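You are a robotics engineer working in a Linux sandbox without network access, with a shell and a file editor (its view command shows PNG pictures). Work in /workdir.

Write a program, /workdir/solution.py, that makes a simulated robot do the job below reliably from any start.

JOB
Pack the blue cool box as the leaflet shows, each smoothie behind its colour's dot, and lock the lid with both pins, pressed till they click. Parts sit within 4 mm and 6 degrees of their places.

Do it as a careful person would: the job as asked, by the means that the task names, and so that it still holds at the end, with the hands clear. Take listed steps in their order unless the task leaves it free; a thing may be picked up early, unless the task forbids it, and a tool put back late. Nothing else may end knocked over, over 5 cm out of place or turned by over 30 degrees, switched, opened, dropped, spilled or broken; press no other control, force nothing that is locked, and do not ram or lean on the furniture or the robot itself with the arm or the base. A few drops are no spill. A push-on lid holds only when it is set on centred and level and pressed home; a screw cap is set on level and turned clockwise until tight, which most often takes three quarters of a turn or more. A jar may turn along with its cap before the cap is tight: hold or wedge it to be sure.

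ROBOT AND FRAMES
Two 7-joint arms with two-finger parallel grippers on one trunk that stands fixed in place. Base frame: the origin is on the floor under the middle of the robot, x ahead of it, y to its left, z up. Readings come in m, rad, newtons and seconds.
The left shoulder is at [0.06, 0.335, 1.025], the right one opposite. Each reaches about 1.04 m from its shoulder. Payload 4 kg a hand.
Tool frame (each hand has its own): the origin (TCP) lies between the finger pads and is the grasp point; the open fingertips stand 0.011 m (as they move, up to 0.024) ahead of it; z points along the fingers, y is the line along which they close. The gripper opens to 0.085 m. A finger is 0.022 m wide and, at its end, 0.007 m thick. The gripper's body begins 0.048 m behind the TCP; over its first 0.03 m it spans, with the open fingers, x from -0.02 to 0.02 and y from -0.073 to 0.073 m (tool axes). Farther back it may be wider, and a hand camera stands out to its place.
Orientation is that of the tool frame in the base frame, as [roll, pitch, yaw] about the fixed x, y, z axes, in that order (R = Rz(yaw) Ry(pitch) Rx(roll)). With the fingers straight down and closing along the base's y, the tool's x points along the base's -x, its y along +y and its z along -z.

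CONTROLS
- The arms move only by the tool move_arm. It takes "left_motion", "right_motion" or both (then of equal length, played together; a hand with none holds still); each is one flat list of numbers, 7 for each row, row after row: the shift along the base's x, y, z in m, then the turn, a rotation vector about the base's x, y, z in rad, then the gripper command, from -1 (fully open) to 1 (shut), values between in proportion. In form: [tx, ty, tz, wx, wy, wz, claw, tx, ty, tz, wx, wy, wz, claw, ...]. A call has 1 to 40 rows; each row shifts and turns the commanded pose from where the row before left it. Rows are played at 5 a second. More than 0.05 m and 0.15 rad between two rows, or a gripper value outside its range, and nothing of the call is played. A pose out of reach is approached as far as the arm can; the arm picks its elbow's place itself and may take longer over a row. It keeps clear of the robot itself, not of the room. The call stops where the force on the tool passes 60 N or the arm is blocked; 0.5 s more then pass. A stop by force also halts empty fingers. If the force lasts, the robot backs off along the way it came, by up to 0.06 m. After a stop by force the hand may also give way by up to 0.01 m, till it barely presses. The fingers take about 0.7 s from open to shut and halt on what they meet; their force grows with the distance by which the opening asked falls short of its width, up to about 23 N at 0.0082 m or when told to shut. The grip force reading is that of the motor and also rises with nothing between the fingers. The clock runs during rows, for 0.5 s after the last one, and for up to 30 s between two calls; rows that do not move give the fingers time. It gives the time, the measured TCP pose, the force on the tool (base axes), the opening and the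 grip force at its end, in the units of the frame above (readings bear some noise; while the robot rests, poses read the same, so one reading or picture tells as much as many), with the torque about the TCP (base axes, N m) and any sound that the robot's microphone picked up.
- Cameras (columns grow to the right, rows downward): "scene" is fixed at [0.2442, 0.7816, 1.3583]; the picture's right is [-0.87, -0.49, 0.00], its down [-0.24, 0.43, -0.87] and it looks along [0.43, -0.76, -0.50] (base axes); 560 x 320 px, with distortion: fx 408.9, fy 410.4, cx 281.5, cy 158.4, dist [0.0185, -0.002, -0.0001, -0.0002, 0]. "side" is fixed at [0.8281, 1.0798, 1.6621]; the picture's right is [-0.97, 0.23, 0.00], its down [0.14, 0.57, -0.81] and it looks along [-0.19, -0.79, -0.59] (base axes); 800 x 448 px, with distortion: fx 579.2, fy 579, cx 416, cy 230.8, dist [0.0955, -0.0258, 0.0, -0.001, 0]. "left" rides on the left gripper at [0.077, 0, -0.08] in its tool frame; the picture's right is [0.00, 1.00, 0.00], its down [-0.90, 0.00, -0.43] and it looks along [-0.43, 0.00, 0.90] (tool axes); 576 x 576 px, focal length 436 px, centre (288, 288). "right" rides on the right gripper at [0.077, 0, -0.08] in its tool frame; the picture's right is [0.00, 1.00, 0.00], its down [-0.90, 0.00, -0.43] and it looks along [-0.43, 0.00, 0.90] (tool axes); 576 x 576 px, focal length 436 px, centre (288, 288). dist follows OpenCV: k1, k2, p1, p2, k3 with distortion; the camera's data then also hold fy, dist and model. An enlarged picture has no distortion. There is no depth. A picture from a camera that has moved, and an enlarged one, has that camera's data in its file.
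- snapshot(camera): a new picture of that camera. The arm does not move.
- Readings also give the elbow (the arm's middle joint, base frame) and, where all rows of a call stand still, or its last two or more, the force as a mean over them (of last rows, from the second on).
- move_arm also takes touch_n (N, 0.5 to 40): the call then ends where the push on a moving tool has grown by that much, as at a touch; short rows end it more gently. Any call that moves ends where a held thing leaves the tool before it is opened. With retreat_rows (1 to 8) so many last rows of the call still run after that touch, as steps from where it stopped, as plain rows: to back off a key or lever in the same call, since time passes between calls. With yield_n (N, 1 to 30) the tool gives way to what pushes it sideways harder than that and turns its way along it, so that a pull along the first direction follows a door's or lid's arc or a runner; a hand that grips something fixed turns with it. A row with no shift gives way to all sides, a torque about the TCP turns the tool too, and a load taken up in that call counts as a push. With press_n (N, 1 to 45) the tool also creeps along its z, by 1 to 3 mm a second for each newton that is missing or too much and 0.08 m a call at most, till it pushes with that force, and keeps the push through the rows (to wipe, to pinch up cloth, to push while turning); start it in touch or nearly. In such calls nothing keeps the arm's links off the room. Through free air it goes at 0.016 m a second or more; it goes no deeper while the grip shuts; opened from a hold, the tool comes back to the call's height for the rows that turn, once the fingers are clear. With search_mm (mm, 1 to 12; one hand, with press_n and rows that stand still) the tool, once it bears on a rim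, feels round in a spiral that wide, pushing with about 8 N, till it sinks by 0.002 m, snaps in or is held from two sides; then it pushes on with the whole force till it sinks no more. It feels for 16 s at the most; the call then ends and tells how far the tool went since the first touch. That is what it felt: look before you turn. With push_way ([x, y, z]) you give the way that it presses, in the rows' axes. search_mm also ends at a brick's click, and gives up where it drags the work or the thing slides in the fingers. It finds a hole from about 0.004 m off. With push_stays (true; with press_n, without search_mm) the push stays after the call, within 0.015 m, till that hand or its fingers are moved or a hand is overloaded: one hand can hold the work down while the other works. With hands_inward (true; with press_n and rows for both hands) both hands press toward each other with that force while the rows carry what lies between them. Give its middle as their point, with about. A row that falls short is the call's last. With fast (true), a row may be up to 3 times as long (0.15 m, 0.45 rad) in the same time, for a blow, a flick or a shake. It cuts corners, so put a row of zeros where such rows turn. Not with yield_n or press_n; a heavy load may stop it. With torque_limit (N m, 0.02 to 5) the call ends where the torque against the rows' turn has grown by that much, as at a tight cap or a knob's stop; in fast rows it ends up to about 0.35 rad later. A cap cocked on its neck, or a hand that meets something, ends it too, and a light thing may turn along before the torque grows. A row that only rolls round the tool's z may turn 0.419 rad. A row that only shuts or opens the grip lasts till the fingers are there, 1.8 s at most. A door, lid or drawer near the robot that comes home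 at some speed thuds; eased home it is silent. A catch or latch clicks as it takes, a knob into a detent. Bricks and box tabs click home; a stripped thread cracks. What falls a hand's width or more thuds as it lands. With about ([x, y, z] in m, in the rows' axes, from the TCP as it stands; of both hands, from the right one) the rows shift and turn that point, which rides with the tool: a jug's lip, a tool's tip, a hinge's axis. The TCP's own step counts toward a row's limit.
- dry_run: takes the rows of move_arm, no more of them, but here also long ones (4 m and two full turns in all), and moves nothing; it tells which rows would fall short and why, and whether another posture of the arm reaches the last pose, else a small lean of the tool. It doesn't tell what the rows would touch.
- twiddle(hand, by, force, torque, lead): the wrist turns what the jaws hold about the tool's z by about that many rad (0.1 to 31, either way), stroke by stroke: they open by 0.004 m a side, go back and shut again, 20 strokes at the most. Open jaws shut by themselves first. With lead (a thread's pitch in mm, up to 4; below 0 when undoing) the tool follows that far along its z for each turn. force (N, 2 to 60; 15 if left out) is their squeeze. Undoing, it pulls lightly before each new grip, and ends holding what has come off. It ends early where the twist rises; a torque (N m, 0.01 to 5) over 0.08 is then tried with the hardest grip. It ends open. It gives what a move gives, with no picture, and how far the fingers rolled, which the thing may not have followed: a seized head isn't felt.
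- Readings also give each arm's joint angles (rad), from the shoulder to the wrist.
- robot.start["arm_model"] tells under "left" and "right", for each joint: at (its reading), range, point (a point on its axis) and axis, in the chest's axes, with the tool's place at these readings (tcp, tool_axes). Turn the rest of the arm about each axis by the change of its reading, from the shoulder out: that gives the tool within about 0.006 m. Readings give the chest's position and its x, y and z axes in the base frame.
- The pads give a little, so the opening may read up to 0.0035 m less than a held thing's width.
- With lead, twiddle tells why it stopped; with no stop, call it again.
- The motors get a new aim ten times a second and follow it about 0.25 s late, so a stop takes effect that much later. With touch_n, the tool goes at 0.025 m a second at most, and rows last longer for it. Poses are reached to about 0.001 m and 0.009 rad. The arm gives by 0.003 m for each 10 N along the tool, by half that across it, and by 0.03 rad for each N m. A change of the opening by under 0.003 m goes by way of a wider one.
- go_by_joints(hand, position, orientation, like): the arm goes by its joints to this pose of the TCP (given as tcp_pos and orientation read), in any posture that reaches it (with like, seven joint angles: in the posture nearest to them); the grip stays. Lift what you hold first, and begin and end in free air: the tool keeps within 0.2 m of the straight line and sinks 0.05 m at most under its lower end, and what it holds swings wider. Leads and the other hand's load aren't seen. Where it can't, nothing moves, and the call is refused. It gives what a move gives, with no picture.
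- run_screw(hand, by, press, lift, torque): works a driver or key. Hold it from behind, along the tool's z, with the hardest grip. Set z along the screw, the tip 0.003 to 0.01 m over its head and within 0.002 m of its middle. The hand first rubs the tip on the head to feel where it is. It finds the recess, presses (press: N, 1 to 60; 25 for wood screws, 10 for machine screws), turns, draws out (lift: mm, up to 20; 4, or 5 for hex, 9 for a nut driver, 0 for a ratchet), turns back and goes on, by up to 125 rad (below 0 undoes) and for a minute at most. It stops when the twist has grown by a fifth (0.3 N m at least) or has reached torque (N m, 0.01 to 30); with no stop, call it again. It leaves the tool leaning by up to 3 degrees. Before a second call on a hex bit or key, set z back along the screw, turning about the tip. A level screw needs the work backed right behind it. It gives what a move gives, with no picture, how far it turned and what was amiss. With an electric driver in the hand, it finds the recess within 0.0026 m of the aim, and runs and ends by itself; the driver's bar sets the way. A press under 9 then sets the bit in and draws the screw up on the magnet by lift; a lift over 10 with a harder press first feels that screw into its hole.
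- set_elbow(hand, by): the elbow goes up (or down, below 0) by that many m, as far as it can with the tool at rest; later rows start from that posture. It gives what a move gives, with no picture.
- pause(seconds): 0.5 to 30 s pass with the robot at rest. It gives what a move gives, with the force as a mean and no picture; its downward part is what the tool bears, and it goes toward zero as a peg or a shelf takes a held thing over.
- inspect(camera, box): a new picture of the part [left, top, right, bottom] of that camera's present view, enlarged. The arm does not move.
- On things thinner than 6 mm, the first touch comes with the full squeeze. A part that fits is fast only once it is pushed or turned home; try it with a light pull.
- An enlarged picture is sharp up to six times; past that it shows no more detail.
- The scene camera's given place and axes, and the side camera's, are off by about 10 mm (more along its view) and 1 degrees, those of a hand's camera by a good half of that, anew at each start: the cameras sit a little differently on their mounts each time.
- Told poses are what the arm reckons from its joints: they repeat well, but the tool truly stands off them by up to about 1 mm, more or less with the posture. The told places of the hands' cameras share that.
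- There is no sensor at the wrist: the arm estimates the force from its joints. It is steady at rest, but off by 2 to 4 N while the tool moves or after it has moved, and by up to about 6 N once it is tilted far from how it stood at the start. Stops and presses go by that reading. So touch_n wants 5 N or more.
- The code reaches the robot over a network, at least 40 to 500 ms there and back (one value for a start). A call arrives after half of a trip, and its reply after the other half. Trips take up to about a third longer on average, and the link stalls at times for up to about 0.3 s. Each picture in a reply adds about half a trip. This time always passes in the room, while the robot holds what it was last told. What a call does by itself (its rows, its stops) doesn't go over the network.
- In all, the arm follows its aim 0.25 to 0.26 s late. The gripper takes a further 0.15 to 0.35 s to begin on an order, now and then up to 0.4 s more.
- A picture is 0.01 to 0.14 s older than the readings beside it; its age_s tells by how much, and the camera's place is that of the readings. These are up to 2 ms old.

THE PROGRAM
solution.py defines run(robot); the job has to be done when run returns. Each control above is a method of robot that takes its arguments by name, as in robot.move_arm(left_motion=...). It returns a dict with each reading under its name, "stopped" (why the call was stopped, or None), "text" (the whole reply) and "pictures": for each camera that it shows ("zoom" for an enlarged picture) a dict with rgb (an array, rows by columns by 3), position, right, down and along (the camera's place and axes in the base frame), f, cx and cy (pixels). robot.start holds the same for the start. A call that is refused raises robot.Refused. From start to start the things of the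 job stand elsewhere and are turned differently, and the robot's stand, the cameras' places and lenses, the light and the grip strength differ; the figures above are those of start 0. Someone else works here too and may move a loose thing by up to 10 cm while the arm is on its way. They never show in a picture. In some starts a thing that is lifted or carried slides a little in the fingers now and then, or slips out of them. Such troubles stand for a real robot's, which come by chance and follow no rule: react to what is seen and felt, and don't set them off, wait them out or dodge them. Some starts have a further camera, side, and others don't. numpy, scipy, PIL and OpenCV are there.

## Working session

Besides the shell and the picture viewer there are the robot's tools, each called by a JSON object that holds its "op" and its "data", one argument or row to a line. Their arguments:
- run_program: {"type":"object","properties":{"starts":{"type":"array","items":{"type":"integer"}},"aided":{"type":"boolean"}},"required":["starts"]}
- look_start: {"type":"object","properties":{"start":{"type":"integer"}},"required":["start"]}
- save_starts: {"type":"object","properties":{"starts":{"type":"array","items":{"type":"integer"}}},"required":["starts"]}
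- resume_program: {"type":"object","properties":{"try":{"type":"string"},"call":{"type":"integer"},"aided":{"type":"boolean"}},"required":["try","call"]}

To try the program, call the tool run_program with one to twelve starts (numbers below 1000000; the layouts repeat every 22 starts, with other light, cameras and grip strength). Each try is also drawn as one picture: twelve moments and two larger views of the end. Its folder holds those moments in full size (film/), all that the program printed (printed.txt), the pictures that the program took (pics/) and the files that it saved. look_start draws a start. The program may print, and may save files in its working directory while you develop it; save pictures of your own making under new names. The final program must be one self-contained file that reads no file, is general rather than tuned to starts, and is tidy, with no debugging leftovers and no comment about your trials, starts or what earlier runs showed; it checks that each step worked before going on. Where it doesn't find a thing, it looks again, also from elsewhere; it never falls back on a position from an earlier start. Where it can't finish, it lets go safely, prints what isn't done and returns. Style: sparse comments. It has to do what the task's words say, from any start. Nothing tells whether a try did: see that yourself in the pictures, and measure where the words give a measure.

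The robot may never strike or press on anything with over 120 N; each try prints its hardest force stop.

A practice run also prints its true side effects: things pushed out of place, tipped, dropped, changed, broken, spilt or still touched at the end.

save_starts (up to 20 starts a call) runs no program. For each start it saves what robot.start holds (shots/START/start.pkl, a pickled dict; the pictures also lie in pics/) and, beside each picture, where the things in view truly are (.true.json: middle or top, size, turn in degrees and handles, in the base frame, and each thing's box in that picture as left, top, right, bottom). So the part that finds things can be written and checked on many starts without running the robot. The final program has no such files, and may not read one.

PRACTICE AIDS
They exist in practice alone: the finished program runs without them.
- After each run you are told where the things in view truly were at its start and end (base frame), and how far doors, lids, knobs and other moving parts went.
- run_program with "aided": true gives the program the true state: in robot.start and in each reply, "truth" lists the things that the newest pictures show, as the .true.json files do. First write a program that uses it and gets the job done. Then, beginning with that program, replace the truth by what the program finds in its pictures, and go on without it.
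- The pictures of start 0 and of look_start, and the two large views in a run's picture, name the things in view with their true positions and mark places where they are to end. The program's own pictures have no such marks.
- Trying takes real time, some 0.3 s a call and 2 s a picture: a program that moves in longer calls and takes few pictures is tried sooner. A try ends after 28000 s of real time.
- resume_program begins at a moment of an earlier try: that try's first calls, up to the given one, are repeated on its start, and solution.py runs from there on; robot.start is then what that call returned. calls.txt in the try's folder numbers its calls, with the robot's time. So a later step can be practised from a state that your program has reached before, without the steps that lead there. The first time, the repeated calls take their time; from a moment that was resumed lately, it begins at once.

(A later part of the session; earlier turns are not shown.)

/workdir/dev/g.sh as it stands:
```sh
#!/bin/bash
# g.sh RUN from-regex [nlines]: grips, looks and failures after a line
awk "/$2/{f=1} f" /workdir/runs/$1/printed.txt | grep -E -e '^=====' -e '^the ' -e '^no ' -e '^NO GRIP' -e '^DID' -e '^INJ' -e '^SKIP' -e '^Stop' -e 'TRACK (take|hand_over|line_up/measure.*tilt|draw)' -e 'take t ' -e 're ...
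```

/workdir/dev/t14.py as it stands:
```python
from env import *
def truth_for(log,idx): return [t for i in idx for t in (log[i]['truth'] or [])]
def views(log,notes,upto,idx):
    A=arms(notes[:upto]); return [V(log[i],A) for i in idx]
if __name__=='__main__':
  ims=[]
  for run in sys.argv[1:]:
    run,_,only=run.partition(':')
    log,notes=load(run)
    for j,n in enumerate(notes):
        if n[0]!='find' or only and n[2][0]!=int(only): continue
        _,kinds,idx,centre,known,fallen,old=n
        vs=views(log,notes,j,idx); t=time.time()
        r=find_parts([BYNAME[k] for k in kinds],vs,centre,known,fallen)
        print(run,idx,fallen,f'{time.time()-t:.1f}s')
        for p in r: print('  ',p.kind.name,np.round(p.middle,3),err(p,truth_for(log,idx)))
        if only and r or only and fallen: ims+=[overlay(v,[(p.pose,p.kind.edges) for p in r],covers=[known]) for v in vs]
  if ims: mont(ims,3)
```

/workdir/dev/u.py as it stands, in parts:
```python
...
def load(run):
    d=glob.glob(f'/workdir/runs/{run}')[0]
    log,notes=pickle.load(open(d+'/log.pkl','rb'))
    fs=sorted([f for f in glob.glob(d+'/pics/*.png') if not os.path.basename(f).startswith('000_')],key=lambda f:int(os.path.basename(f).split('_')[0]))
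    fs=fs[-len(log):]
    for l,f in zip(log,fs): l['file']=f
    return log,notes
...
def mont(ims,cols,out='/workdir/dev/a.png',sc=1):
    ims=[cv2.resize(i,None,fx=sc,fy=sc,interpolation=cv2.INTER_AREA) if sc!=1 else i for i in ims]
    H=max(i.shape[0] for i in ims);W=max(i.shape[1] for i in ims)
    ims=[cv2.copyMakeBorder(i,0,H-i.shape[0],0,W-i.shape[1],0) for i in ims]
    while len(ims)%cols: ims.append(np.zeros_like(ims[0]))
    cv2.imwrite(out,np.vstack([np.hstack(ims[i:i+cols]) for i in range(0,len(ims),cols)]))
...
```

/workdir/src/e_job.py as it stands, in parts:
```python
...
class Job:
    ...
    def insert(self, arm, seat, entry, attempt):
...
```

```bash
cd /workdir && grep -E "^(SEATED|=====|the |no |INJ|SKIP|NO GRIP|DID| FOUND.*divider| TRACK is_seated.*divider)" runs/014_start27/printed.txt | cut -c1-170 | head -40; python3 - <<'E'
import re,glob,collections,numpy as np
D=collections.defaultdict(list)
for f in glob.glob('/workdir/runs/01[34]_*/printed.txt'):
    for l in open(f):
        m=re.match(r' TRACK is_seated .* share ([\d.]+) moved \[(.*?)\] \[(.*?)\] (.*?) \[',l)
        if m and float(m[1])>.25: D[m[4].split()[-1] if 'smoo' in m[4] else m[4]].append([float(x) for x in (m[2]+' '+m[3]).split()])
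for k,v in D.items(): v=np.array(v); print(k,len(v),v.min(0),v.max(0))
E
```

```text
 FOUND long divider [0.559 0.285 0.784] tilt 3.6 yaw 172.4 | err [-1.   0.3 -0.8] true tilt 3 yaw -97.0
 FOUND short divider [0.613 0.347 0.784] tilt 3.4 yaw 172.4 | err [-1.1 -0.3 -1.1] true tilt 3 yaw -97.0
 FOUND short divider [0.594 0.212 0.784] tilt 4.2 yaw 172.2 | err [-1.8 -0.2 -0.6] true tilt 3 yaw -97.0
===== left short divider [0.594 0.212 0.784] tilt 4.2 yaw 172.2 | err [-1.8 -0.2 -0.6] true tilt 3 yaw -97.0 grip [ 3. -0. 79.] [-0.16  0.   -0.99] [0.003 0.019 0.438 9. 
INJECTED DROP short divider 4
the short divider slipped out of the left hand; looking again.
 TRACK is_seated [20, 21, 22] share 0.00 moved [0. 0. 0.] [0. 0. 0.] short divider [ 0.588 -0.046  0.79 ] tilt 0.0 yaw 90.4 | err [  -4.5 -252.6   27.3] true tilt 90 yaw 
SEATED short divider False
 FOUND long divider [0.554 0.287 0.784] tilt 4.4 yaw 172.4 | err [-1.5  0.6 -0.5] true tilt 5 yaw -97.0
 FOUND short divider [0.613 0.347 0.784] tilt 3.4 yaw -7.7 | err [-0.7 -0.3 -0.9] true tilt 3 yaw -97.0
 FOUND short divider [0.591 0.207 0.763] tilt 89.6 yaw 166.2 | err [-1.  -0.  -0.4] true tilt 90 yaw -103.0
===== left short divider [0.613 0.347 0.784] tilt 3.4 yaw -7.7 | err [-0.7 -0.3 -0.9] true tilt 3 yaw -97.0 grip [-3.  0. 79.] [ 0.16 -0.   -0.99] [ 0.003  0.019  0.438 -
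 TRACK is_seated [29, 30, 31] share 0.59 moved [-0.2  0.8 -0.4] [-0.1 -0.2 -0.1] short divider [ 0.586 -0.046  0.789] tilt 0.2 yaw 90.1 | err [-0.7  0.  -1. ] true tilt 0
SEATED short divider True
 FOUND long divider [0.555 0.286 0.784] tilt 5.8 yaw 172.4 | err [-1.   0.1 -1.1] true tilt 5 yaw -97.0
 FOUND short divider [0.591 0.207 0.763] tilt 88.5 yaw 166.2 | err [-1.1 -0.1 -0.2] true tilt 90 yaw -103.0
NO GRIP short divider [0.591 0.207 0.763] tilt 88.5 yaw 166.2 | err [-1.1 -0.1 -0.2] true tilt 90 yaw -103.0
 FOUND long divider [0.554 0.286 0.785] tilt 4.4 yaw 172.4 | err [-1.9  0.  -0.3] true tilt 5 yaw -97.0
 FOUND short divider [0.591 0.207 0.762] tilt 89.7 yaw 166.3 | err [-1.2 -0.1 -0.5] true tilt 90 yaw -103.0
NO GRIP short divider [0.591 0.207 0.762] tilt 89.7 yaw 166.3 | err [-1.2 -0.1 -0.5] true tilt 90 yaw -103.0
DID drag
 FOUND long divider [0.554 0.287 0.785] tilt 4.2 yaw 172.3 | err [-1.6  0.5  0.1] true tilt 5 yaw -97.0
 FOUND short divider [0.588 0.088 0.744] tilt 92.3 yaw 177.6 | err [-2.6 -0.1 -1.7] true tilt 90 yaw -92.0
===== left short divider [0.588 0.088 0.744] tilt 92.3 yaw 177.6 | err [-2.6 -0.1 -1.7] true tilt 90 yaw -92.0 grip [-11.  14.  38.] [ 1. -0.  0.] [0.075 0.085 2.    0.  
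DID hand_over
 TRACK is_seated [52, 53, 54] share 0.49 moved [ 0.4 -0.6 -0.9] [-0.1 -0.3  0.1] short divider [0.587 0.008 0.789] tilt 0.3 yaw 90.1 | err [-0.8 -0.1 -0.7] true tilt 0 ya
SEATED short divider True
===== left long divider [0.554 0.287 0.785] tilt 4.2 yaw 172.3 | err [-1.6  0.5  0.1] true tilt 5 yaw -97.0 grip [ 0.  0. 79.] [-0. -0. -1.] [0.003 0.016 0.    0.   ]
INJECTED DROP long divider 10
the long divider slipped out of the left hand; looking again.
 TRACK is_seated [57, 58, 59] share 0.11 moved [ 3.3 -0.6  0. ] [-0.  -0.2 -1. ] long divider [ 0.59  -0.019  0.791] tilt 0.2 yaw -0.8 | err [358.1 -10.9 741.6] true tilt
SEATED long divider False
 FOUND long divider [ 0.613 -0.046  0.79 ] tilt 179.6 yaw -90.3 | err [380.  -42.6 741. ] true tilt 94 yaw 20.0
===== right long divider [ 0.613 -0.046  0.79 ] tilt 179.6 yaw -90.3 | err [380.  -42.6 741. ] true tilt 94 yaw 20.0 grip [-0.  0. -4.] [ 0. -0.  1.] [0.003 0.017 1.    0
DID hand_over
DID hand_over
 TRACK is_seated [77, 78, 79] share 0.53 moved [-0.7  3.6 -0.8] [ 0.2  0.8 -0.1] long divider [ 0.586 -0.016  0.789] tilt 0.8 yaw -0.1 | err [353.3 -13.7 740.4] true tilt
SEATED long divider True
===== left ice pack [0.646 0.205 0.798] tilt 0.0 yaw -7.9 | err [-1.3 -0.2 -0.9] true tilt 0 yaw -7.0 grip [ -6.   0. 117.] [ 0.1  -0.   -0.99] [0.016 0.03  0.12  0.   ]
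SEATED ice pack True
short divider 28 [-0.4 -0.9 -0.9 -0.6 -2.5 -0.8] [ 1.9  3.1  0.6  0.6 -0.1  0.6]
long divider 13 [-1.6 -2.  -1.1 -0.3 -0.3 -0.4] [1.1 3.6 2.4 0.2 2.7 0.4]
ice pack 26 [-1.8 -1.7 -0.6 -0.5 -2.1 -0.5] [0.8 1.9 5.  2.1 0.2 0.4]
smoothie 71 [-1.8 -1.8 -2.3 -0.6 -1.1  0. ] [2.6 1.8 1.3 0.3 0.9 0.1]
lid 12 [-0.4 -0.6 -1.1 -0.1 -0.1 -0.1] [ 0.5  0.4  0.4  0.1 -0.   0.2]
pin 23 [-1.  -1.   2.5 -0.4 -0.6  0. ] [2.3 1.8 9.7 0.6 0.4 0.1]
```

```bash
cd /workdir && n=$(grep -n "could not be carried" runs/014_start26/printed.txt | head -1 | cut -d: -f1); sed -n "$((n-22)),\$p" runs/014_start26/printed.txt | grep -v -e ' pic' | sed -E 's/  */ /g' | cut -c1-260 | head -40
```

```text
 #204 r take/reach_for t 344.7 [0.53, 0.1238, 0.8115] [2.122, 0.038, 1.38] F [2.4, 1.0, -0.2] gap 0.0325 
 #205 r take/reach_for t 345.7 [0.5432, 0.1199, 0.8033] [2.122, 0.038, 1.39] F [1.1, 1.6, -0.2] gap 0.0325 
 #206 r take/reach_for t 348.5 [0.5808, 0.1131, 0.7805] [2.124, 0.038, 1.393] F [-4.7, 2.2, 2.8] gap 0.032 {'touch_n': 8} 
 #207 r take t 350.1 [0.5831, 0.1124, 0.7793] [2.121, 0.035, 1.393] F [2.1, 4.4, 0.0] gap 0.016 
 #209 r hand_over/carry t 354.1 [0.7251, -0.0504, 0.9902] [2.121, 0.038, 1.389] F [1.3, 0.8, -1.7] gap 0.016 
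JUMP [-11.6 -3. 11.3] [ 0.4 -0.4 -0.4]
 TRACK hand_over/measure [53, 54] share 0.45 moved [-0.1 -0.1 -0. ] [ 0. -0.1 0. ] ice pack [ 0.754 -0.016 0.971] tilt 87.2 yaw -100.7 | err [ 6.9 -13.7 -8. ] true tilt 87 yaw 4.0
 #213 r hand_over t 359.3 [0.7395, -0.053, 0.9932] [3.019, -0.608, 1.398] F [1.1, -0.1, -1.8] gap 0.0155 
 #215 l hand_over/hover t 362.7 [0.7111, 0.0539, 1.1023] [2.594, 0.3, 0.829] F [-1.2, -1.5, 1.1] gap 0.0853 
 TRACK hand_over/take/reach_for [55, 56] share 0.37 moved [ 1.6 -0.4 -0.1] [-0.5 0.4 0.2] ice pack [ 0.748 -0.006 0.993] tilt 124.2 yaw -62.1 | err [ 1.3 -4.3 13.8] true tilt 87 yaw 4.0
 #218 l hand_over/take/reach_for t 365.5 [0.7109, 0.054, 1.1023] [2.593, 0.302, 0.829] F [-0.9, -2.1, 0.5] gap 0.0335 
 #219 l hand_over/take/reach_for t 366.4 [0.716, 0.0448, 1.0906] [2.608, 0.297, 0.84] F [-1.4, -0.3, 0.5] gap 0.0335 
 #220 l hand_over/take/reach_for t 368.6 [0.722, 0.0356, 1.0784] [2.597, 0.293, 0.841] F [-1.1, 0.5, -0.4] gap 0.0335 {'touch_n': 8} ["stopped in row 7 (left hand): the force on the tool changed by as much as was asked; the commanded pose now lies on the row's
 #221 l hand_over/take/reach_for t 369.8 [0.7129, 0.0575, 1.111] [2.597, 0.291, 0.843] F [-0.8, -0.7, -1.2] gap 0.034 
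the fingers met something at the ice pack; looking again.
 #222 l clear_hands t 371.7 [0.713, 0.0573, 1.1107] [2.597, 0.293, 0.843] F [-0.2, -0.6, -1.3] gap 0.0853 
 #224 l clear_hands/post t 374.9 [0.4192, 0.2171, 1.1242] [3.138, 0.523, 2.18] F [-1.7, -0.4, 0.2] gap 0.0853 
 #226 r clear_hands/set_down/carry t 379.2 [0.5899, 0.1178, 0.8679] [2.077, 0.007, 1.368] F [2.3, 0.0, -2.1] gap 0.0107 ['heard: thud', 'stopped in row 14 (right hand): the force on the tool passed its limit at 61 N (the readings are from after the stop); the 
the ice pack could not be carried on.
 #227 r clear_hands t 384.3 [0.5883, 0.1191, 0.9612] [2.079, 0.007, 1.37] F [1.6, 0.2, 0.0] gap 0.0 
 #228 l clear_hands t 385.6 [0.4196, 0.2168, 1.1241] [3.136, 0.524, 2.177] F [-1.0, -0.9, -0.1] gap 0.0853 
 #229 r clear_hands t 386.5 [0.5887, 0.1186, 0.9608] [2.077, 0.007, 1.369] F [1.6, 0.2, 0.0] gap 0.0 
 #230 r clear_hands t 388.7 [0.5887, 0.1186, 0.9616] [2.077, 0.007, 1.369] F [1.9, -0.1, 0.3] gap 0.0853 
Stopped: the ice pack slipped out of the right hand. Not done: ice pack, green smoothie, green smoothie, yellow smoothie, yellow smoothie, purple smoothie, purple smoothie, lid, pin, pin.
CPU 30.815916068
 end
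```

```bash
cd /workdir && dev/g.sh 014_start24 'INJECTED DROP ice' 45
```

```text
INJECTED DROP ice 5
the ice slipped out of the left hand
===== left ice [0.643 0.335 0.798] tilt 0.0 yaw -4.8 | err [0.1 -0.9 -0.9] T 0 yaw -5.0 grip [-6. 0. 117.] [0.1 -0. -0.99] [0.016 0.03 0.12 0. ]
 take/reach_for [52] share 0.86 moved [0. -0.3 0. ] [0. 0. -0.1] t0.0 y-4.8 err [0.1 -1.2 -0.9] T 0 yaw -5.0
 #204 l take [0.637, 0.3359, 0.8637] F [-0.7, 1.4, 1.7] gap 0.016 
 line_up/measure [53, 54] share 0.92 moved [0.4 0.2 -0.8] [0.1 -0. -0.3] t0.3 y-89.7 err [0. -1.1 -0.2] T 0 yaw -90.0
 #211 l insert [0.5878, -0.1104, 0.8688] F [-1.7, 1.7, 3.8] gap 0.016 {'touch_n': 6} 
===== left ice [0.564 0.165 0.771] tilt 89.8 yaw 159.8 | err [-0.5 -0.6 -0.8] T 90 yaw -79.0 grip [-16. 0. 103.] [1. -0. -0.] [0.016 0.03 1. 0. ]
 take/reach_for [61] share 0.97 moved [-0.7 0.5 -0. ] [0. 0. 0.1] t89.8 y159.9 err [-0. -1.3 -0.8] T 90 yaw -79.0
 #238 l take [0.516, 0.1819, 0.7876] F [0.0, 1.2, 0.3] gap 0.016 
 hand_over/measure [62, 63] share 0.85 moved [0.4 0.5 -0.7] [0.3 0.1 -0.4] t89.8 y160.4 err [0. -1.5 -0.7] T 90 yaw -22.0
 hand_over/take/reach_for [64, 65] share 0.88 moved [1.9 -1. -0.4] [-0.2 -0.4 0. ] t104.8 y166.2 err [-1.6 0.7 0.2] T 105 yaw 105.0
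 #252 r hand_over/take [0.7592, -0.0582, 1.0235] F [2.4, -2.2, 0.0] gap 0.0203 
DID hand_over
 hand_over/measure [66, 67] share 0.91 moved [-0.3 0.1 0.3] [0.2 0.1 0.1] t104.3 y166.6 err [-0.5 0.3 0.3] T 104 yaw 104.0
 hand_over/take/reach_for [68, 69] share 0.75 moved [-1.4 1.1 -0.7] [-0.1 0.1 -0.1] t47.2 y165.1 err [0. -1.2 -0.5] T 47 yaw 0.0
 #271 l hand_over/take [0.741, 0.0096, 1.0097] F [0.4, 1.2, 3.0] gap 0.016 
DID hand_over
INJECTED DROP ice 7
the ice slipped out of the left hand
NO GRIP ice [0.729 -0.016 0.749] tilt 90.0 yaw 13.3 | err [-1.4 -1.6 -0.9] T 90 yaw 13.0
 #301 l make_room/drag [0.7237, -0.0076, 0.7868] F [-0.1, 1.4, 2.2] gap 0.0 {'touch_n': 6} ["stopped in row 12 TOUCH
 #302 l make_room/drag [0.745, -0.0097, 0.7868] F [-1.7, 1.1, 7.6] gap 0.0 {'press_n': 7, 'push_way': [0, 0, -1]} 
 #303 l make_room/drag [0.7418, -0.0101, 0.9279] F [0.1, 0.8, 1.3] gap 0.0 ['left hand out of reach, approached as far as the arm can: row 6 (row 6: joint 4 at its end (1 is at the shoulder)
DID drag
NO GRIP ice [0.749 -0.018 0.75 ] tilt 89.9 yaw 11.6 | err [0.1 -0.7 -0.5] T 90 yaw 12.0
 #327 l make_room/drag [0.7421, -0.0144, 0.7863] F [-0.3, 0.2, 0.6] gap 0.0 {'touch_n': 6} ["stopped in row 13 TOUCH
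 #328 l make_room/drag [0.7448, -0.0285, 0.7863] F [-2.8, 2.6, 7.3] gap 0.0 {'press_n': 7, 'push_way': [0, 0, -1]} 
 #329 l make_room/drag [0.7415, -0.0284, 0.8964] F [0.3, -0.1, 0.2] gap 0.0 ['left hand out of reach, approached as far as the arm can: row 5 (row 5: joint 4 at its end (1 is at the shoulder
DID drag
NO GRIP ice [0.74 -0.015 0.763] tilt 89.4 yaw 12.8 | err [-13.1 15.9 12.7] T 90 yaw 12.0
 #344 l make_room/drag [0.7357, -0.0064, 0.787] F [-0.1, 0.4, 3.2] gap 0.0 {'touch_n': 6} ["stopped in row 14 TOUCH
 #345 l make_room/drag [0.7491, -0.0124, 0.787] F [-2.7, 0.5, 7.0] gap 0.0 {'press_n': 7, 'push_way': [0, 0, -1]} 
 #346 l make_room/drag [0.7471, -0.0114, 0.908] F [0.3, 0.4, 1.6] gap 0.0 ['left hand out of reach, approached as far as the arm can: row 5 (row 5: joint 4 at its end (1 is at the shoulder);
DID drag
===== left ice [0.75 -0.028 0.754] tilt 95.3 yaw 98.5 | err [-16.1 9.3 3.6] T 90 yaw 11.0 grip [-16. 2. 103.] [0.99 -0.1 -0. ] [0.016 0.033 1.438 -9. ]
 take/reach_for [89] share 0.41 moved [-2.1 -1.3 0. ] [-0. -0. 0.3] t95.3 y98.8 err [-14.3 7.4 3.6] T 90 yaw 11.0
 #363 l take/reach_for [0.7415, 0.0237, 0.783] F [1.2, 0.5, 2.4] gap 0.0333 {'touch_n': 8} ["stopped in row 9 TOUCH
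the fingers met something at the ice
NO GRIP ice [0.811 0.033 0.749] tilt 90.0 yaw 11.6 | err [-0.3 -1.9 -1. ] T 90 yaw 12.0
 #388 l make_room/drag [0.802, 0.0416, 0.787] F [-0.7, 0.1, 2.4] gap 0.0 {'touch_n': 6} ["stopped in row 12 TOUCH
 #389 l make_room/drag [0.7411, -0.0127, 0.787] F [0.0, -0.4, 5.6] gap 0.0 {'press_n': 7, 'push_way': [0, 0, -1]} 
DID drag
===== left ice [0.736 -0.009 0.754] tilt 95.5 yaw 96.5 | err [-15.8 9.9 4. ] T 90 yaw 9.0 grip [-16. 2. 103.] [0.99 -0.1 -0. ] [0.016 0.033 1.438 9. ]
 take/reach_for [100] share 0.37 moved [-1.2 -1.1 0. ] [-0. 0. 0.7] t95.5 y97.2 err [-14.4 8.8 4. ] T 90 yaw 9.0
```

```bash
cd /workdir && dev/g.sh 014_start12 'INJECTED DROP ice' 30; echo; dev/g.sh 014_start19 'INJECTED DROP pin' 24
```

```text
INJECTED DROP ice 2
the ice slipped out of the left hand
===== left ice [0.655 0.23 0.796] tilt 0.0 yaw 173.6 | err [0.2 0.3 -2.7] T 0 yaw -6.0 grip [6. -0. 117.] [-0.1 0. -0.99] [0.016 0.03 0.12 0. ]
 take/reach_for [131] share 0.72 moved [-0.2 -0.7 -0. ] [0. 0. -0.1] t0.0 y173.5 err [0.6 0.9 -2.7] T 0 yaw -6.0
 #542 l take [0.649, 0.2303, 0.8625] F [0.3, -1.7, 2.6] gap 0.0161 
 line_up/measure [134, 135] share 0.91 moved [-0.7 -0.1 0. ] [-0. 0.2 -0.2] t0.3 y90.0 err [0.5 0.1 -2.5] T 0 yaw -90.0
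 #565 l insert [0.5849, -0.1088, 0.8677] F [-1.7, 1.1, 4.6] gap 0.0161 {'touch_n': 6} 
===== left ice [0.666 0.361 0.797] tilt 0.0 yaw 173.8 | err [0.7 0.7 -2.3] T 0 yaw -6.0 grip [-4. -0. 116.] [0. 0. -1.] [0.016 0.03 0. 0. ]
 take/reach_for [139] share 0.97 moved [0.4 -0.3 0. ] [0. 0. 0.] t0.0 y173.9 err [0.4 1. -2.3] T 0 yaw -6.0
 #582 l take [0.6686, 0.3596, 0.8623] F [-0.2, -2.0, 3.3] gap 0.0161 
INJECTED DROP ice 4
the ice slipped out of the left hand
===== left ice [0.655 0.263 0.807] tilt 2.2 yaw -5.5 | err [-0.3 1.8 9.5] T 90 yaw -5.0 grip [4. 0. 116.] [0. -0. -1.] [0.016 0.03 0. 0. ]
 take/reach_for [147] share 0.39 moved [0.1 -0.1 0. ] [0. 0. -0.6] t2.2 y-6.1 err [-0.2 1.7 9.5] T 90 yaw -5.0
 #610 l take [0.6595, 0.2611, 0.8728] F [-0.6, -0.1, 2.0] gap 0.0 
 #611 l take [0.6595, 0.2611, 0.8728] F [-1.2, 0.1, 1.2] gap 0.0301 
 #612 l take [0.6606, 0.2611, 0.9128] F [-1.2, -0.5, 0.3] gap 0.0301 
the fingers did not get the ice
===== left ice [0.655 0.263 0.807] tilt 2.1 yaw 174.6 | err [-0.1 2.2 9. ] T 90 yaw -5.0 grip [-4. -0. 116.] [0. 0. -1.] [0.016 0.03 0. 0. ]
 take/reach_for [155] share 0.38 moved [1. 0.4 0. ] [0. 0. -1.] t2.1 y173.6 err [-1.1 2. 9. ] T 90 yaw -5.0
 #639 l take [0.6604, 0.2601, 0.8728] F [-0.7, -3.5, 4.9] gap 0.0 
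 #640 l take [0.6603, 0.26, 0.8728] F [-0.2, -2.0, 0.6] gap 0.0301 
 #641 l take [0.6609, 0.2614, 0.9108] F [-0.9, 0.2, 0.4] gap 0.0301 
the fingers did not get the ice
===== left ice [0.654 0.263 0.807] tilt 3.0 yaw -5.4 | err [-0.6 2.3 8.8] T 90 yaw -5.0 grip [-9. -5. 117.] [0.23 0.31 -0.92] [0.016 0.035 1.131 -18. ]
 take/reach_for [163] share 0.34 moved [-0.6 -1.4 0. ] [0. 0. -0.6] t3.0 y-6.0 err [-1.3 1. 8.8] T 90 yaw -5.0
 #667 l take/reach_for [0.6466, 0.2549, 0.8791] F [-0.9, -0.8, 1.0] gap 0.0357 {'touch_n': 8} ["stopped in row 9 TOUCH
the fingers met something at the ice
===== left ice [0.654 0.264 0.807] tilt 3.9 yaw 175.0 | err [-0.9 2.8 8.9] T 90 yaw -5.0 grip [9. -5. 117.] [-0.23 0.31 -0.92] [0.016 0.035 1.131 18. ]
 take/reach_for [171] share 0.44 moved [-0.7 1.1 0. ] [-0. 0. 0.8] t3.9 y175.7 err [-0.3 1.6 8.9] T 90 yaw -5.0

INJECTED DROP pin 11
the pin slipped out of the right hand
===== right pin [0.759 -0.33 0.766] tilt 0.0 yaw -0.0 | err [0.9 -1.1 0.5] T 0 yaw -88.0 grip [-4. 0. 48.] [0.21 -0. -0.98] [0.018 0.034 0. 0. ]
 take/reach_for [191] share 0.71 moved [0. 0.3 0. ] [0. 0. -0.3] t0.0 y-0.3 err [1. -0.8 0.5] T 0 yaw -88.0
 #780 r take [0.7549, -0.3305, 0.7962] F [1.6, 1.0, -1.1] gap 0.018 
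 line_up/measure [192, 193] share 0.69 moved [0.2 0.3 -0.3] [0.1 0.5 0. ] t0.6 y0.6 err [0.3 -0.4 0.4] T 2 yaw -87.0
 line_up/measure [192, 193] share 0.93 moved [0.8 0.5 0.5] [0. 0. 0.1] t0.0 y0.3 err [0.3 -0.5 0.4] T 0 yaw -90.0
 #787 r insert [0.5118, -0.0196, 0.9014] F [2.3, 2.2, -2.6] gap 0.018 {'touch_n': 6} ["stopped in row 6 TOUCH
===== right pin [0.622 -0.17 0.749] tilt 90.0 yaw 152.3 | err [0.9 0.3 0.5] T 90 yaw 63.0 grip [-18. 7. 8.] [0.93 -0.36 -0. ] [0.008 0.029 1.464 -9. ]
 take/reach_for [200] share 0.85 moved [0.1 0.2 0. ] [0. -0. 0.1] t90.0 y152.4 err [0.7 0.1 0.5] T 90 yaw 63.0
 #820 r take/reach_for [0.6242, -0.1842, 0.7771] F [0.8, 1.2, -1.7] gap 0.0287 {'touch_n': 8} ["stopped in row 9 TOUCH
the fingers met something at the pin
===== right pin [0.622 -0.17 0.749] tilt 90.4 yaw 152.2 | err [1. 0. 0.3] T 90 yaw 63.0 grip [-17. 3. -1.] [0.87 -0.16 0.46] [0.008 0.029 1.468 9. ]
 take/reach_for [208] share 0.83 moved [1. -0.1 -0. ] [-0. 0. 0.] t90.4 y152.2 err [0.1 0.6 0.3] T 90 yaw 63.0
 #847 r take/reach_for [0.6411, -0.1832, 0.7763] F [0.9, 0.8, -1.0] gap 0.0293 {'touch_n': 8} ["stopped in row 9 TOUCH
the fingers met something at the pin
===== right pin [0.622 -0.17 0.75 ] tilt 91.2 yaw 152.3 | err [0.9 0.2 0.7] T 90 yaw 63.0 grip [-17. 3. -1.] [0.87 -0.16 0.46] [0.008 0.029 1.468 -9. ]
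 take/reach_for [216] share 0.98 moved [0.9 -0.2 0. ] [0. 0. 0.] t91.2 y152.3 err [0.1 0.7 0.7] T 90 yaw 63.0
 #874 r take/reach_for [0.6393, -0.1836, 0.7765] F [0.1, -0.5, 0.4] gap 0.0293 {'touch_n': 8} ["stopped in row 9 TOUCH
the fingers met something at the pin
===== right pin [0.622 -0.17 0.75 ] tilt 92.0 yaw 152.5 | err [0.8 0. 0.9] T 90 yaw 63.0 grip [-18. 7. 8.] [0.93 -0.36 -0. ] [0.008 0.029 1.464 -9. ]
 take/reach_for [224] share 0.89 moved [-0.3 0.1 0. ] [0. -0. -0.9] t92.0 y151.6 err [0.9 -0.4 0.9] T 90 yaw 63.0
 #902 r take/reach_for [0.6245, -0.1833, 0.7775] F [1.2, 1.4, -0.7] gap 0.0284 {'touch_n': 8} ["stopped in row 9 TOUCH
the fingers met something at the pin
```

```bash
cd /workdir && python3 - <<'E'
import sys; sys.path.insert(0,'dev')
from u import *
ims=[]
for r in ['014_start12','014_start19','014_start22','014_start25','013_start9','013_start14']:
    log,notes=load(r)
    idx=[i for i,l in enumerate(log) if 'survey' in l['tag']]
    L=[i for i in idx if log[i]['cam']=='left'][1]; R=[i for i in idx if log[i]['cam']=='right'][1]
    for i in (L,R): ims.append(cv2.imread(log[i]['file']))
mont(ims,4,sc=.66)
log,_=load('014_start12'); print({t['name'] for l in log for t in l['truth'] or []})
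print([t for t in log[12]['truth'] if 'board' in t['name'] or 'tray' in t['name']])
E
```

```text
Traceback (most recent call last):
  File "<stdin>", line 7, in <module>
IndexError: list index out of range
```

View /workdir/dev/a.png

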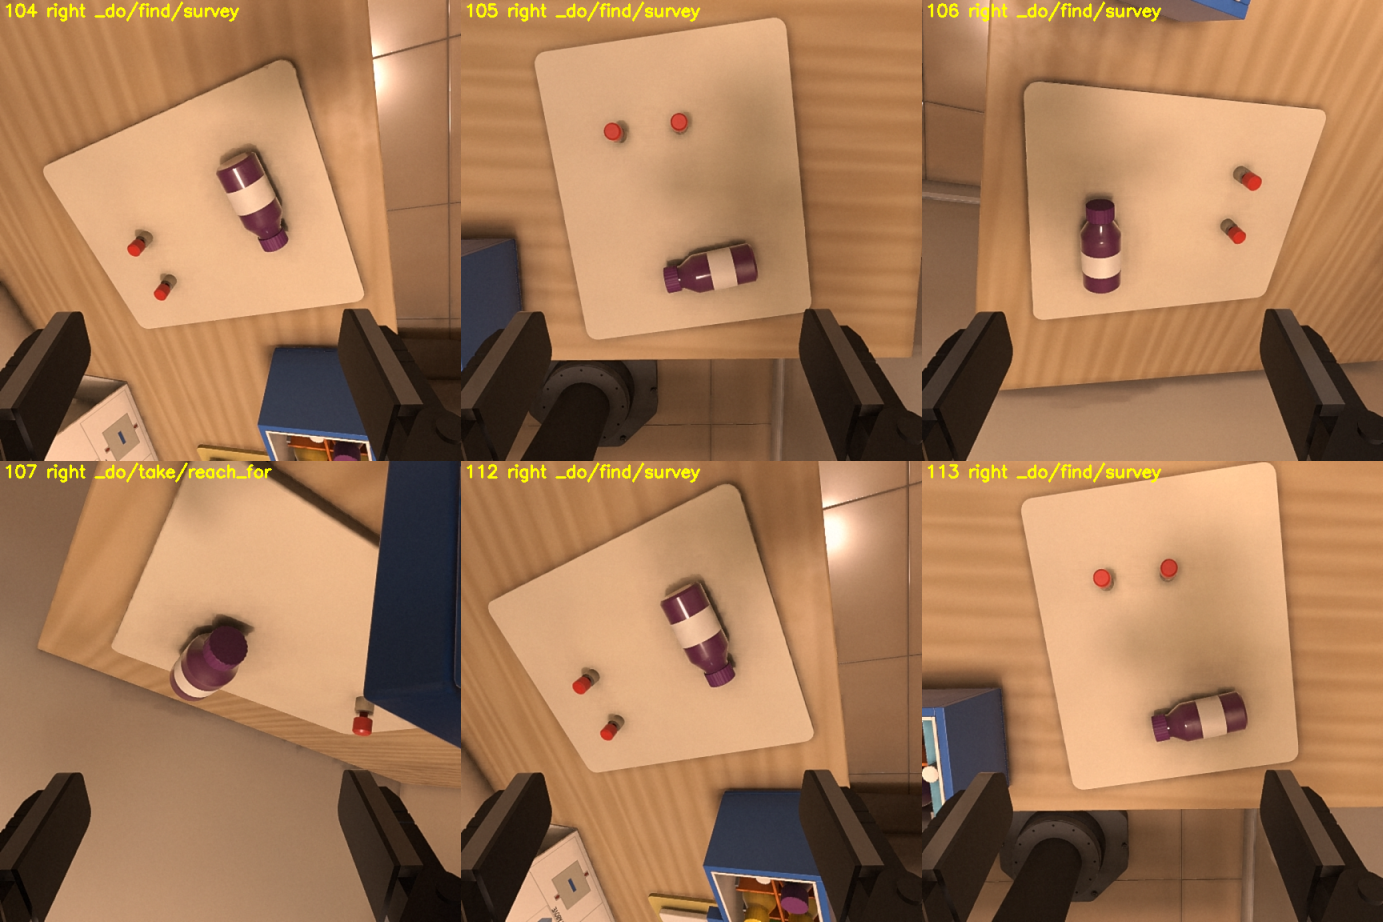

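```bash
cd /workdir && python3 - <<'E'
import sys; sys.path.insert(0,'dev')
from u import *
ims=[]
for r in ['013_start6','014_start19','014_start22','014_start25','013_start9','013_start14']:
    log,notes=load(r)
    idx=[i for i,l in enumerate(log) if 'survey' in l['tag']]
    L=[i for i in idx if log[i]['cam']=='left'][1]; R=[i for i in idx if log[i]['cam']=='right'][1]
    for i in (L,R):
        ims.append(cv2.imread(log[i]['file']))
        print(r,[(t['name'],t['centre'],t['size'],t['yaw']) for t in log[i]['truth'] if 'board' in t['name']])
mont(ims,4,sc=.5)
print({t['name'] for l in log for t in l['truth'] or []})
E
```

```text
013_start6 [('yellow packing board', [0.683, 0.28, 0.751], [0.28, 0.34, 0.022], -91.0)]
013_start6 [('cream packing board', [0.695, -0.32, 0.751], [0.28, 0.34, 0.022], -87.0)]
014_start19 [('yellow packing board', [0.701, 0.299, 0.751], [0.28, 0.34, 0.022], -83.0)]
014_start19 [('cream packing board', [0.688, -0.321, 0.751], [0.28, 0.34, 0.022], -88.0)]
014_start22 [('yellow packing board', [0.692, 0.29, 0.751], [0.28, 0.34, 0.022], -89.0)]
014_start22 [('cream packing board', [0.692, -0.318, 0.751], [0.28, 0.34, 0.022], -94.0)]
014_start25 [('yellow packing board', [0.707, 0.29, 0.751], [0.28, 0.34, 0.022], -91.0)]
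014_start25 [('cream packing board', [0.699, -0.317, 0.751], [0.28, 0.34, 0.022], -93.0)]
013_start9 [('yellow packing board', [0.697, 0.268, 0.751], [0.28, 0.34, 0.022], -89.0)]
013_start9 [('cream packing board', [0.707, -0.335, 0.751], [0.28, 0.34, 0.022], -83.0)]
013_start14 [('yellow packing board', [0.702, 0.304, 0.751], [0.28, 0.34, 0.022], -82.0)]
013_start14 [('cream packing board', [0.694, -0.315, 0.751], [0.28, 0.34, 0.022], -93.0)]
{'ice pack', 'locking pin', 'cream packing board', 'green smoothie bottle', 'purple smoothie bottle', 'long divider', 'yellow packing board', 'short divider', 'cool box lid', 'yellow smoothie bottle', 'blue cool box'}
```

View /workdir/dev/a.png

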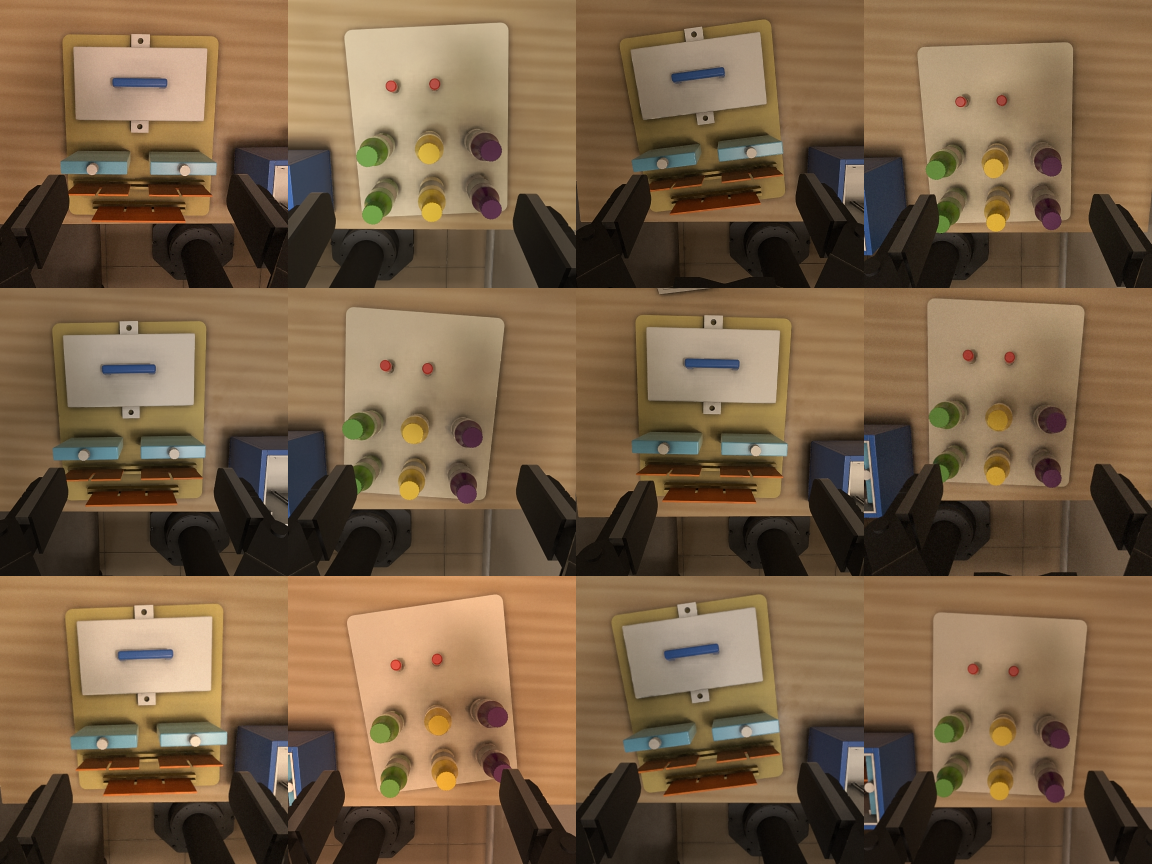

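```bash
cd /workdir && cp -r src old/src_014 2>/dev/null; diff -rq src old/src_014; cat dev/t17.py | head -40; cat dev/t19.py
```

```text
# replay all surveys of runs; compare with truth
from t14 import *
from multiprocessing import Pool
def job(a):
    run,j=a; log,notes=load(run); _,kinds,idx,centre,known,_,old=notes[j]
    fallen=j+1<len(notes) and notes[j+1][0]=='find' and notes[j+1][2]==idx or notes[j][5]
    vs=views(log,notes,j,idx); t=time.process_time()
    r=find_parts([BYNAME[k] for k in kinds],vs,centre,known,fallen)
    tr=truth_for(log,idx); out=[]; used=[]
    for p in r:
        c=[x for x in tr if KINDS.get(x['name']) is p.kind]
        x=min(c,key=lambda x:norm(x['centre']-centre_of(p)),default=None)
        e=norm(x['centre']-centre_of(p))*1000 if x else 999
        if e<12: used.append(x['centre'])
        if e>4 or abs(tilt(p.pose)/DEG-x['tilt'])>5: out.append(f"BAD {p.kind.name} {np.round(centre_of(p),3)} {err(p,tr)}")
    seen=[]
    for x in tr:
        k=KINDS.get(x['name'])
        if k and k.name in kinds and not any(norm(np.subtract(x['centre'],u))<.005 for u in used+seen) and norm(np.subtract(x['centre'],centre)[:2])<.2 and not(abs(x['centre'][0]-.585)<.06 and abs(x['centre'][1]+.02)<.11 and x['tilt']<5):
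            seen.append(x['centre']); out.append(f"MISS {k.name} {x['centre']} tilt {x['tilt']}")
    return f"{run} {idx[0]} {'F' if fallen else 'U'} {centre[:2]} n={len(r)} {time.process_time()-t:.0f}s "+' | '.join(out),bool(out)
if __name__=='__main__':
    jobs=[]
    for pat in sys.argv[1:]:
        pat,_,lim=pat.partition(':')
        for d in sorted(glob.glob('/workdir/runs/'+pat)):
            run=d.split('/')[-1]; _,notes=load(run)
            jobs+=[(run,j) for j,n in enumerate(notes) if n[0]=='find' and not(notes[j-1][0]=='find' and notes[j-1][2]==n[2]) and (not lim or str(n[2][0]) in lim.split(','))]
    with Pool(os.cpu_count()) as p: R=p.map(job,jobs,1)
    for s,bad in R:
        if bad: print(s)
    print(len(R),'surveys',sum(b for _,b in R),'with remarks')
# kinematic dry test of recovery planning
from env import *
import collections
start=pickle.load(open('/workdir/shots/0/start.pkl','rb'))
class R:
    Refused=KeyError
    def __init__(s): s.start=dict(start); s.st=dict(start,stopped=None,text=''); s.width=0
    def dry_run(s,**k): return dict(text='')
    def set_elbow(s,**k): return s.st
    def move_arm(s,**k):
        h='left' if 'left_motion' in k else 'right'; rows=np.reshape(k[h+'_motion'],(-1,7)); st=s.st=dict(s.st)
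        assert norm(rows[:,:3]).max()<=.05 and norm(rows[:,3:6]).max()<=.15
        Q=Rotation.from_euler('xyz',st[h+'_orientation'])
        for r in rows: Q=Rotation.from_rotvec(r[3:6])*Q
        st[h+'_orientation']=Q.as_euler('xyz'); st[h+'_tcp_pos']=st[h+'_tcp_pos']+rows[:,:3].sum(0)
        st[h+'_finger_gap']=(1-rows[-1,6])/2*.085 if rows[-1,6]<1 else s.w.get(h,0)
        return st
Arm.look=lambda *a:None
import env; env.refine=lambda v,p,*a:(p,Match(p.pose,1,99))
Job.follow_box=lambda *a:True
Job.measure=lambda s,arm,v,o=():[Match(g.pose,1,99) for g in o]
EV=[]
def spy(n):
    f=getattr(Job,n)
    def w(s,*a):
        if n=='take': a[0].robot.w[a[0].name]=a[2].width; EV.append(f'{a[0].name[0]}{a[2].width*1000:.0f}'+(f's{a[2].slant}' if a[2].slant else ''))
        else: EV.append(n)
        if n=='slide_box': a[0].robot.w[a[0].name]=.032
        if n=='drag':
            p=a[0]; way=(s.open_space-p.middle)*[1,1,0]; r=f(s,*a); p.pose=shift(unit(way)*min(norm(way),.14))@p.pose; return r
        return f(s,*a)
    setattr(Job,n,w)
for n in('take','slide_box','drag','draw_nearer'): spy(n)
Job.forget_parts=lambda s:None
def scene(k):
    r=R(); r.w={}; j=Job(r); j.box=shift(WORKPLACE,.74); j.packed=j.todo[:k]; j.todo=j.todo[k:]
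    z=.748; home=[(.595,.225),(.595,.361),(.549,.292),(.646,.225),(.646,.361)]+[(x,y) for x in(.585,.655) for y in(-.24,-.31,-.38)]+[(.775,.29),(.77,-.26),(.77,-.33)]
    allp=[Part(p.kind,shift(h,z)) for p,h in zip(j.packed+j.todo,home)]
    j.stands=[p.pose@p.kind.stand for p in allp if p.kind.stand is not None]
    j.loose=allp[k+1:]
    return j,allp[k]
if __name__=='__main__':
  rng=np.random.default_rng(0)
  for k in map(int,sys.argv[2:]):
    C=collections.Counter(); t=time.time()
    for trial in range(int(sys.argv[1])):
        j,p=scene(k); kind=p.kind; home=at(p.pose)
        while trial:
            c=home+(at(j.box)-home)*rng.uniform(0,.5)+rng.normal(0,.03,3)
            T=turn(z=rng.uniform(0,6.3))@turn(y=(np.pi/2 if kind is not LID else rng.uniform(0,.8)))@shift(0,0,-kind.corners[:,2].max()/2)
            p=Part(kind,shift(c[:2],0)@T); p.pose=raised(p.pose,.748-p.corners[:,2].min())
            if clearance(p.solids,np.vstack(j.stands))<0: p.pose=raised(p.pose,.0145)
            if clearance(p.solids,j.obstacles())>0 and c[0]>.51: break
        j.loose.append(p); EV.clear(); j.find=lambda kind:[p]
        try: j.bring(j.todo[0]); C[' '.join(EV)]+=1
        except (Trouble,ValueError) as e: C[' '.join(EV)+' FAIL '+str(e)]+=1
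    print(kind.name,f'{(time.time()-t)/int(sys.argv[1]):.1f}s'); [print('   ',n,s) for s,n in C.most_common()]
```

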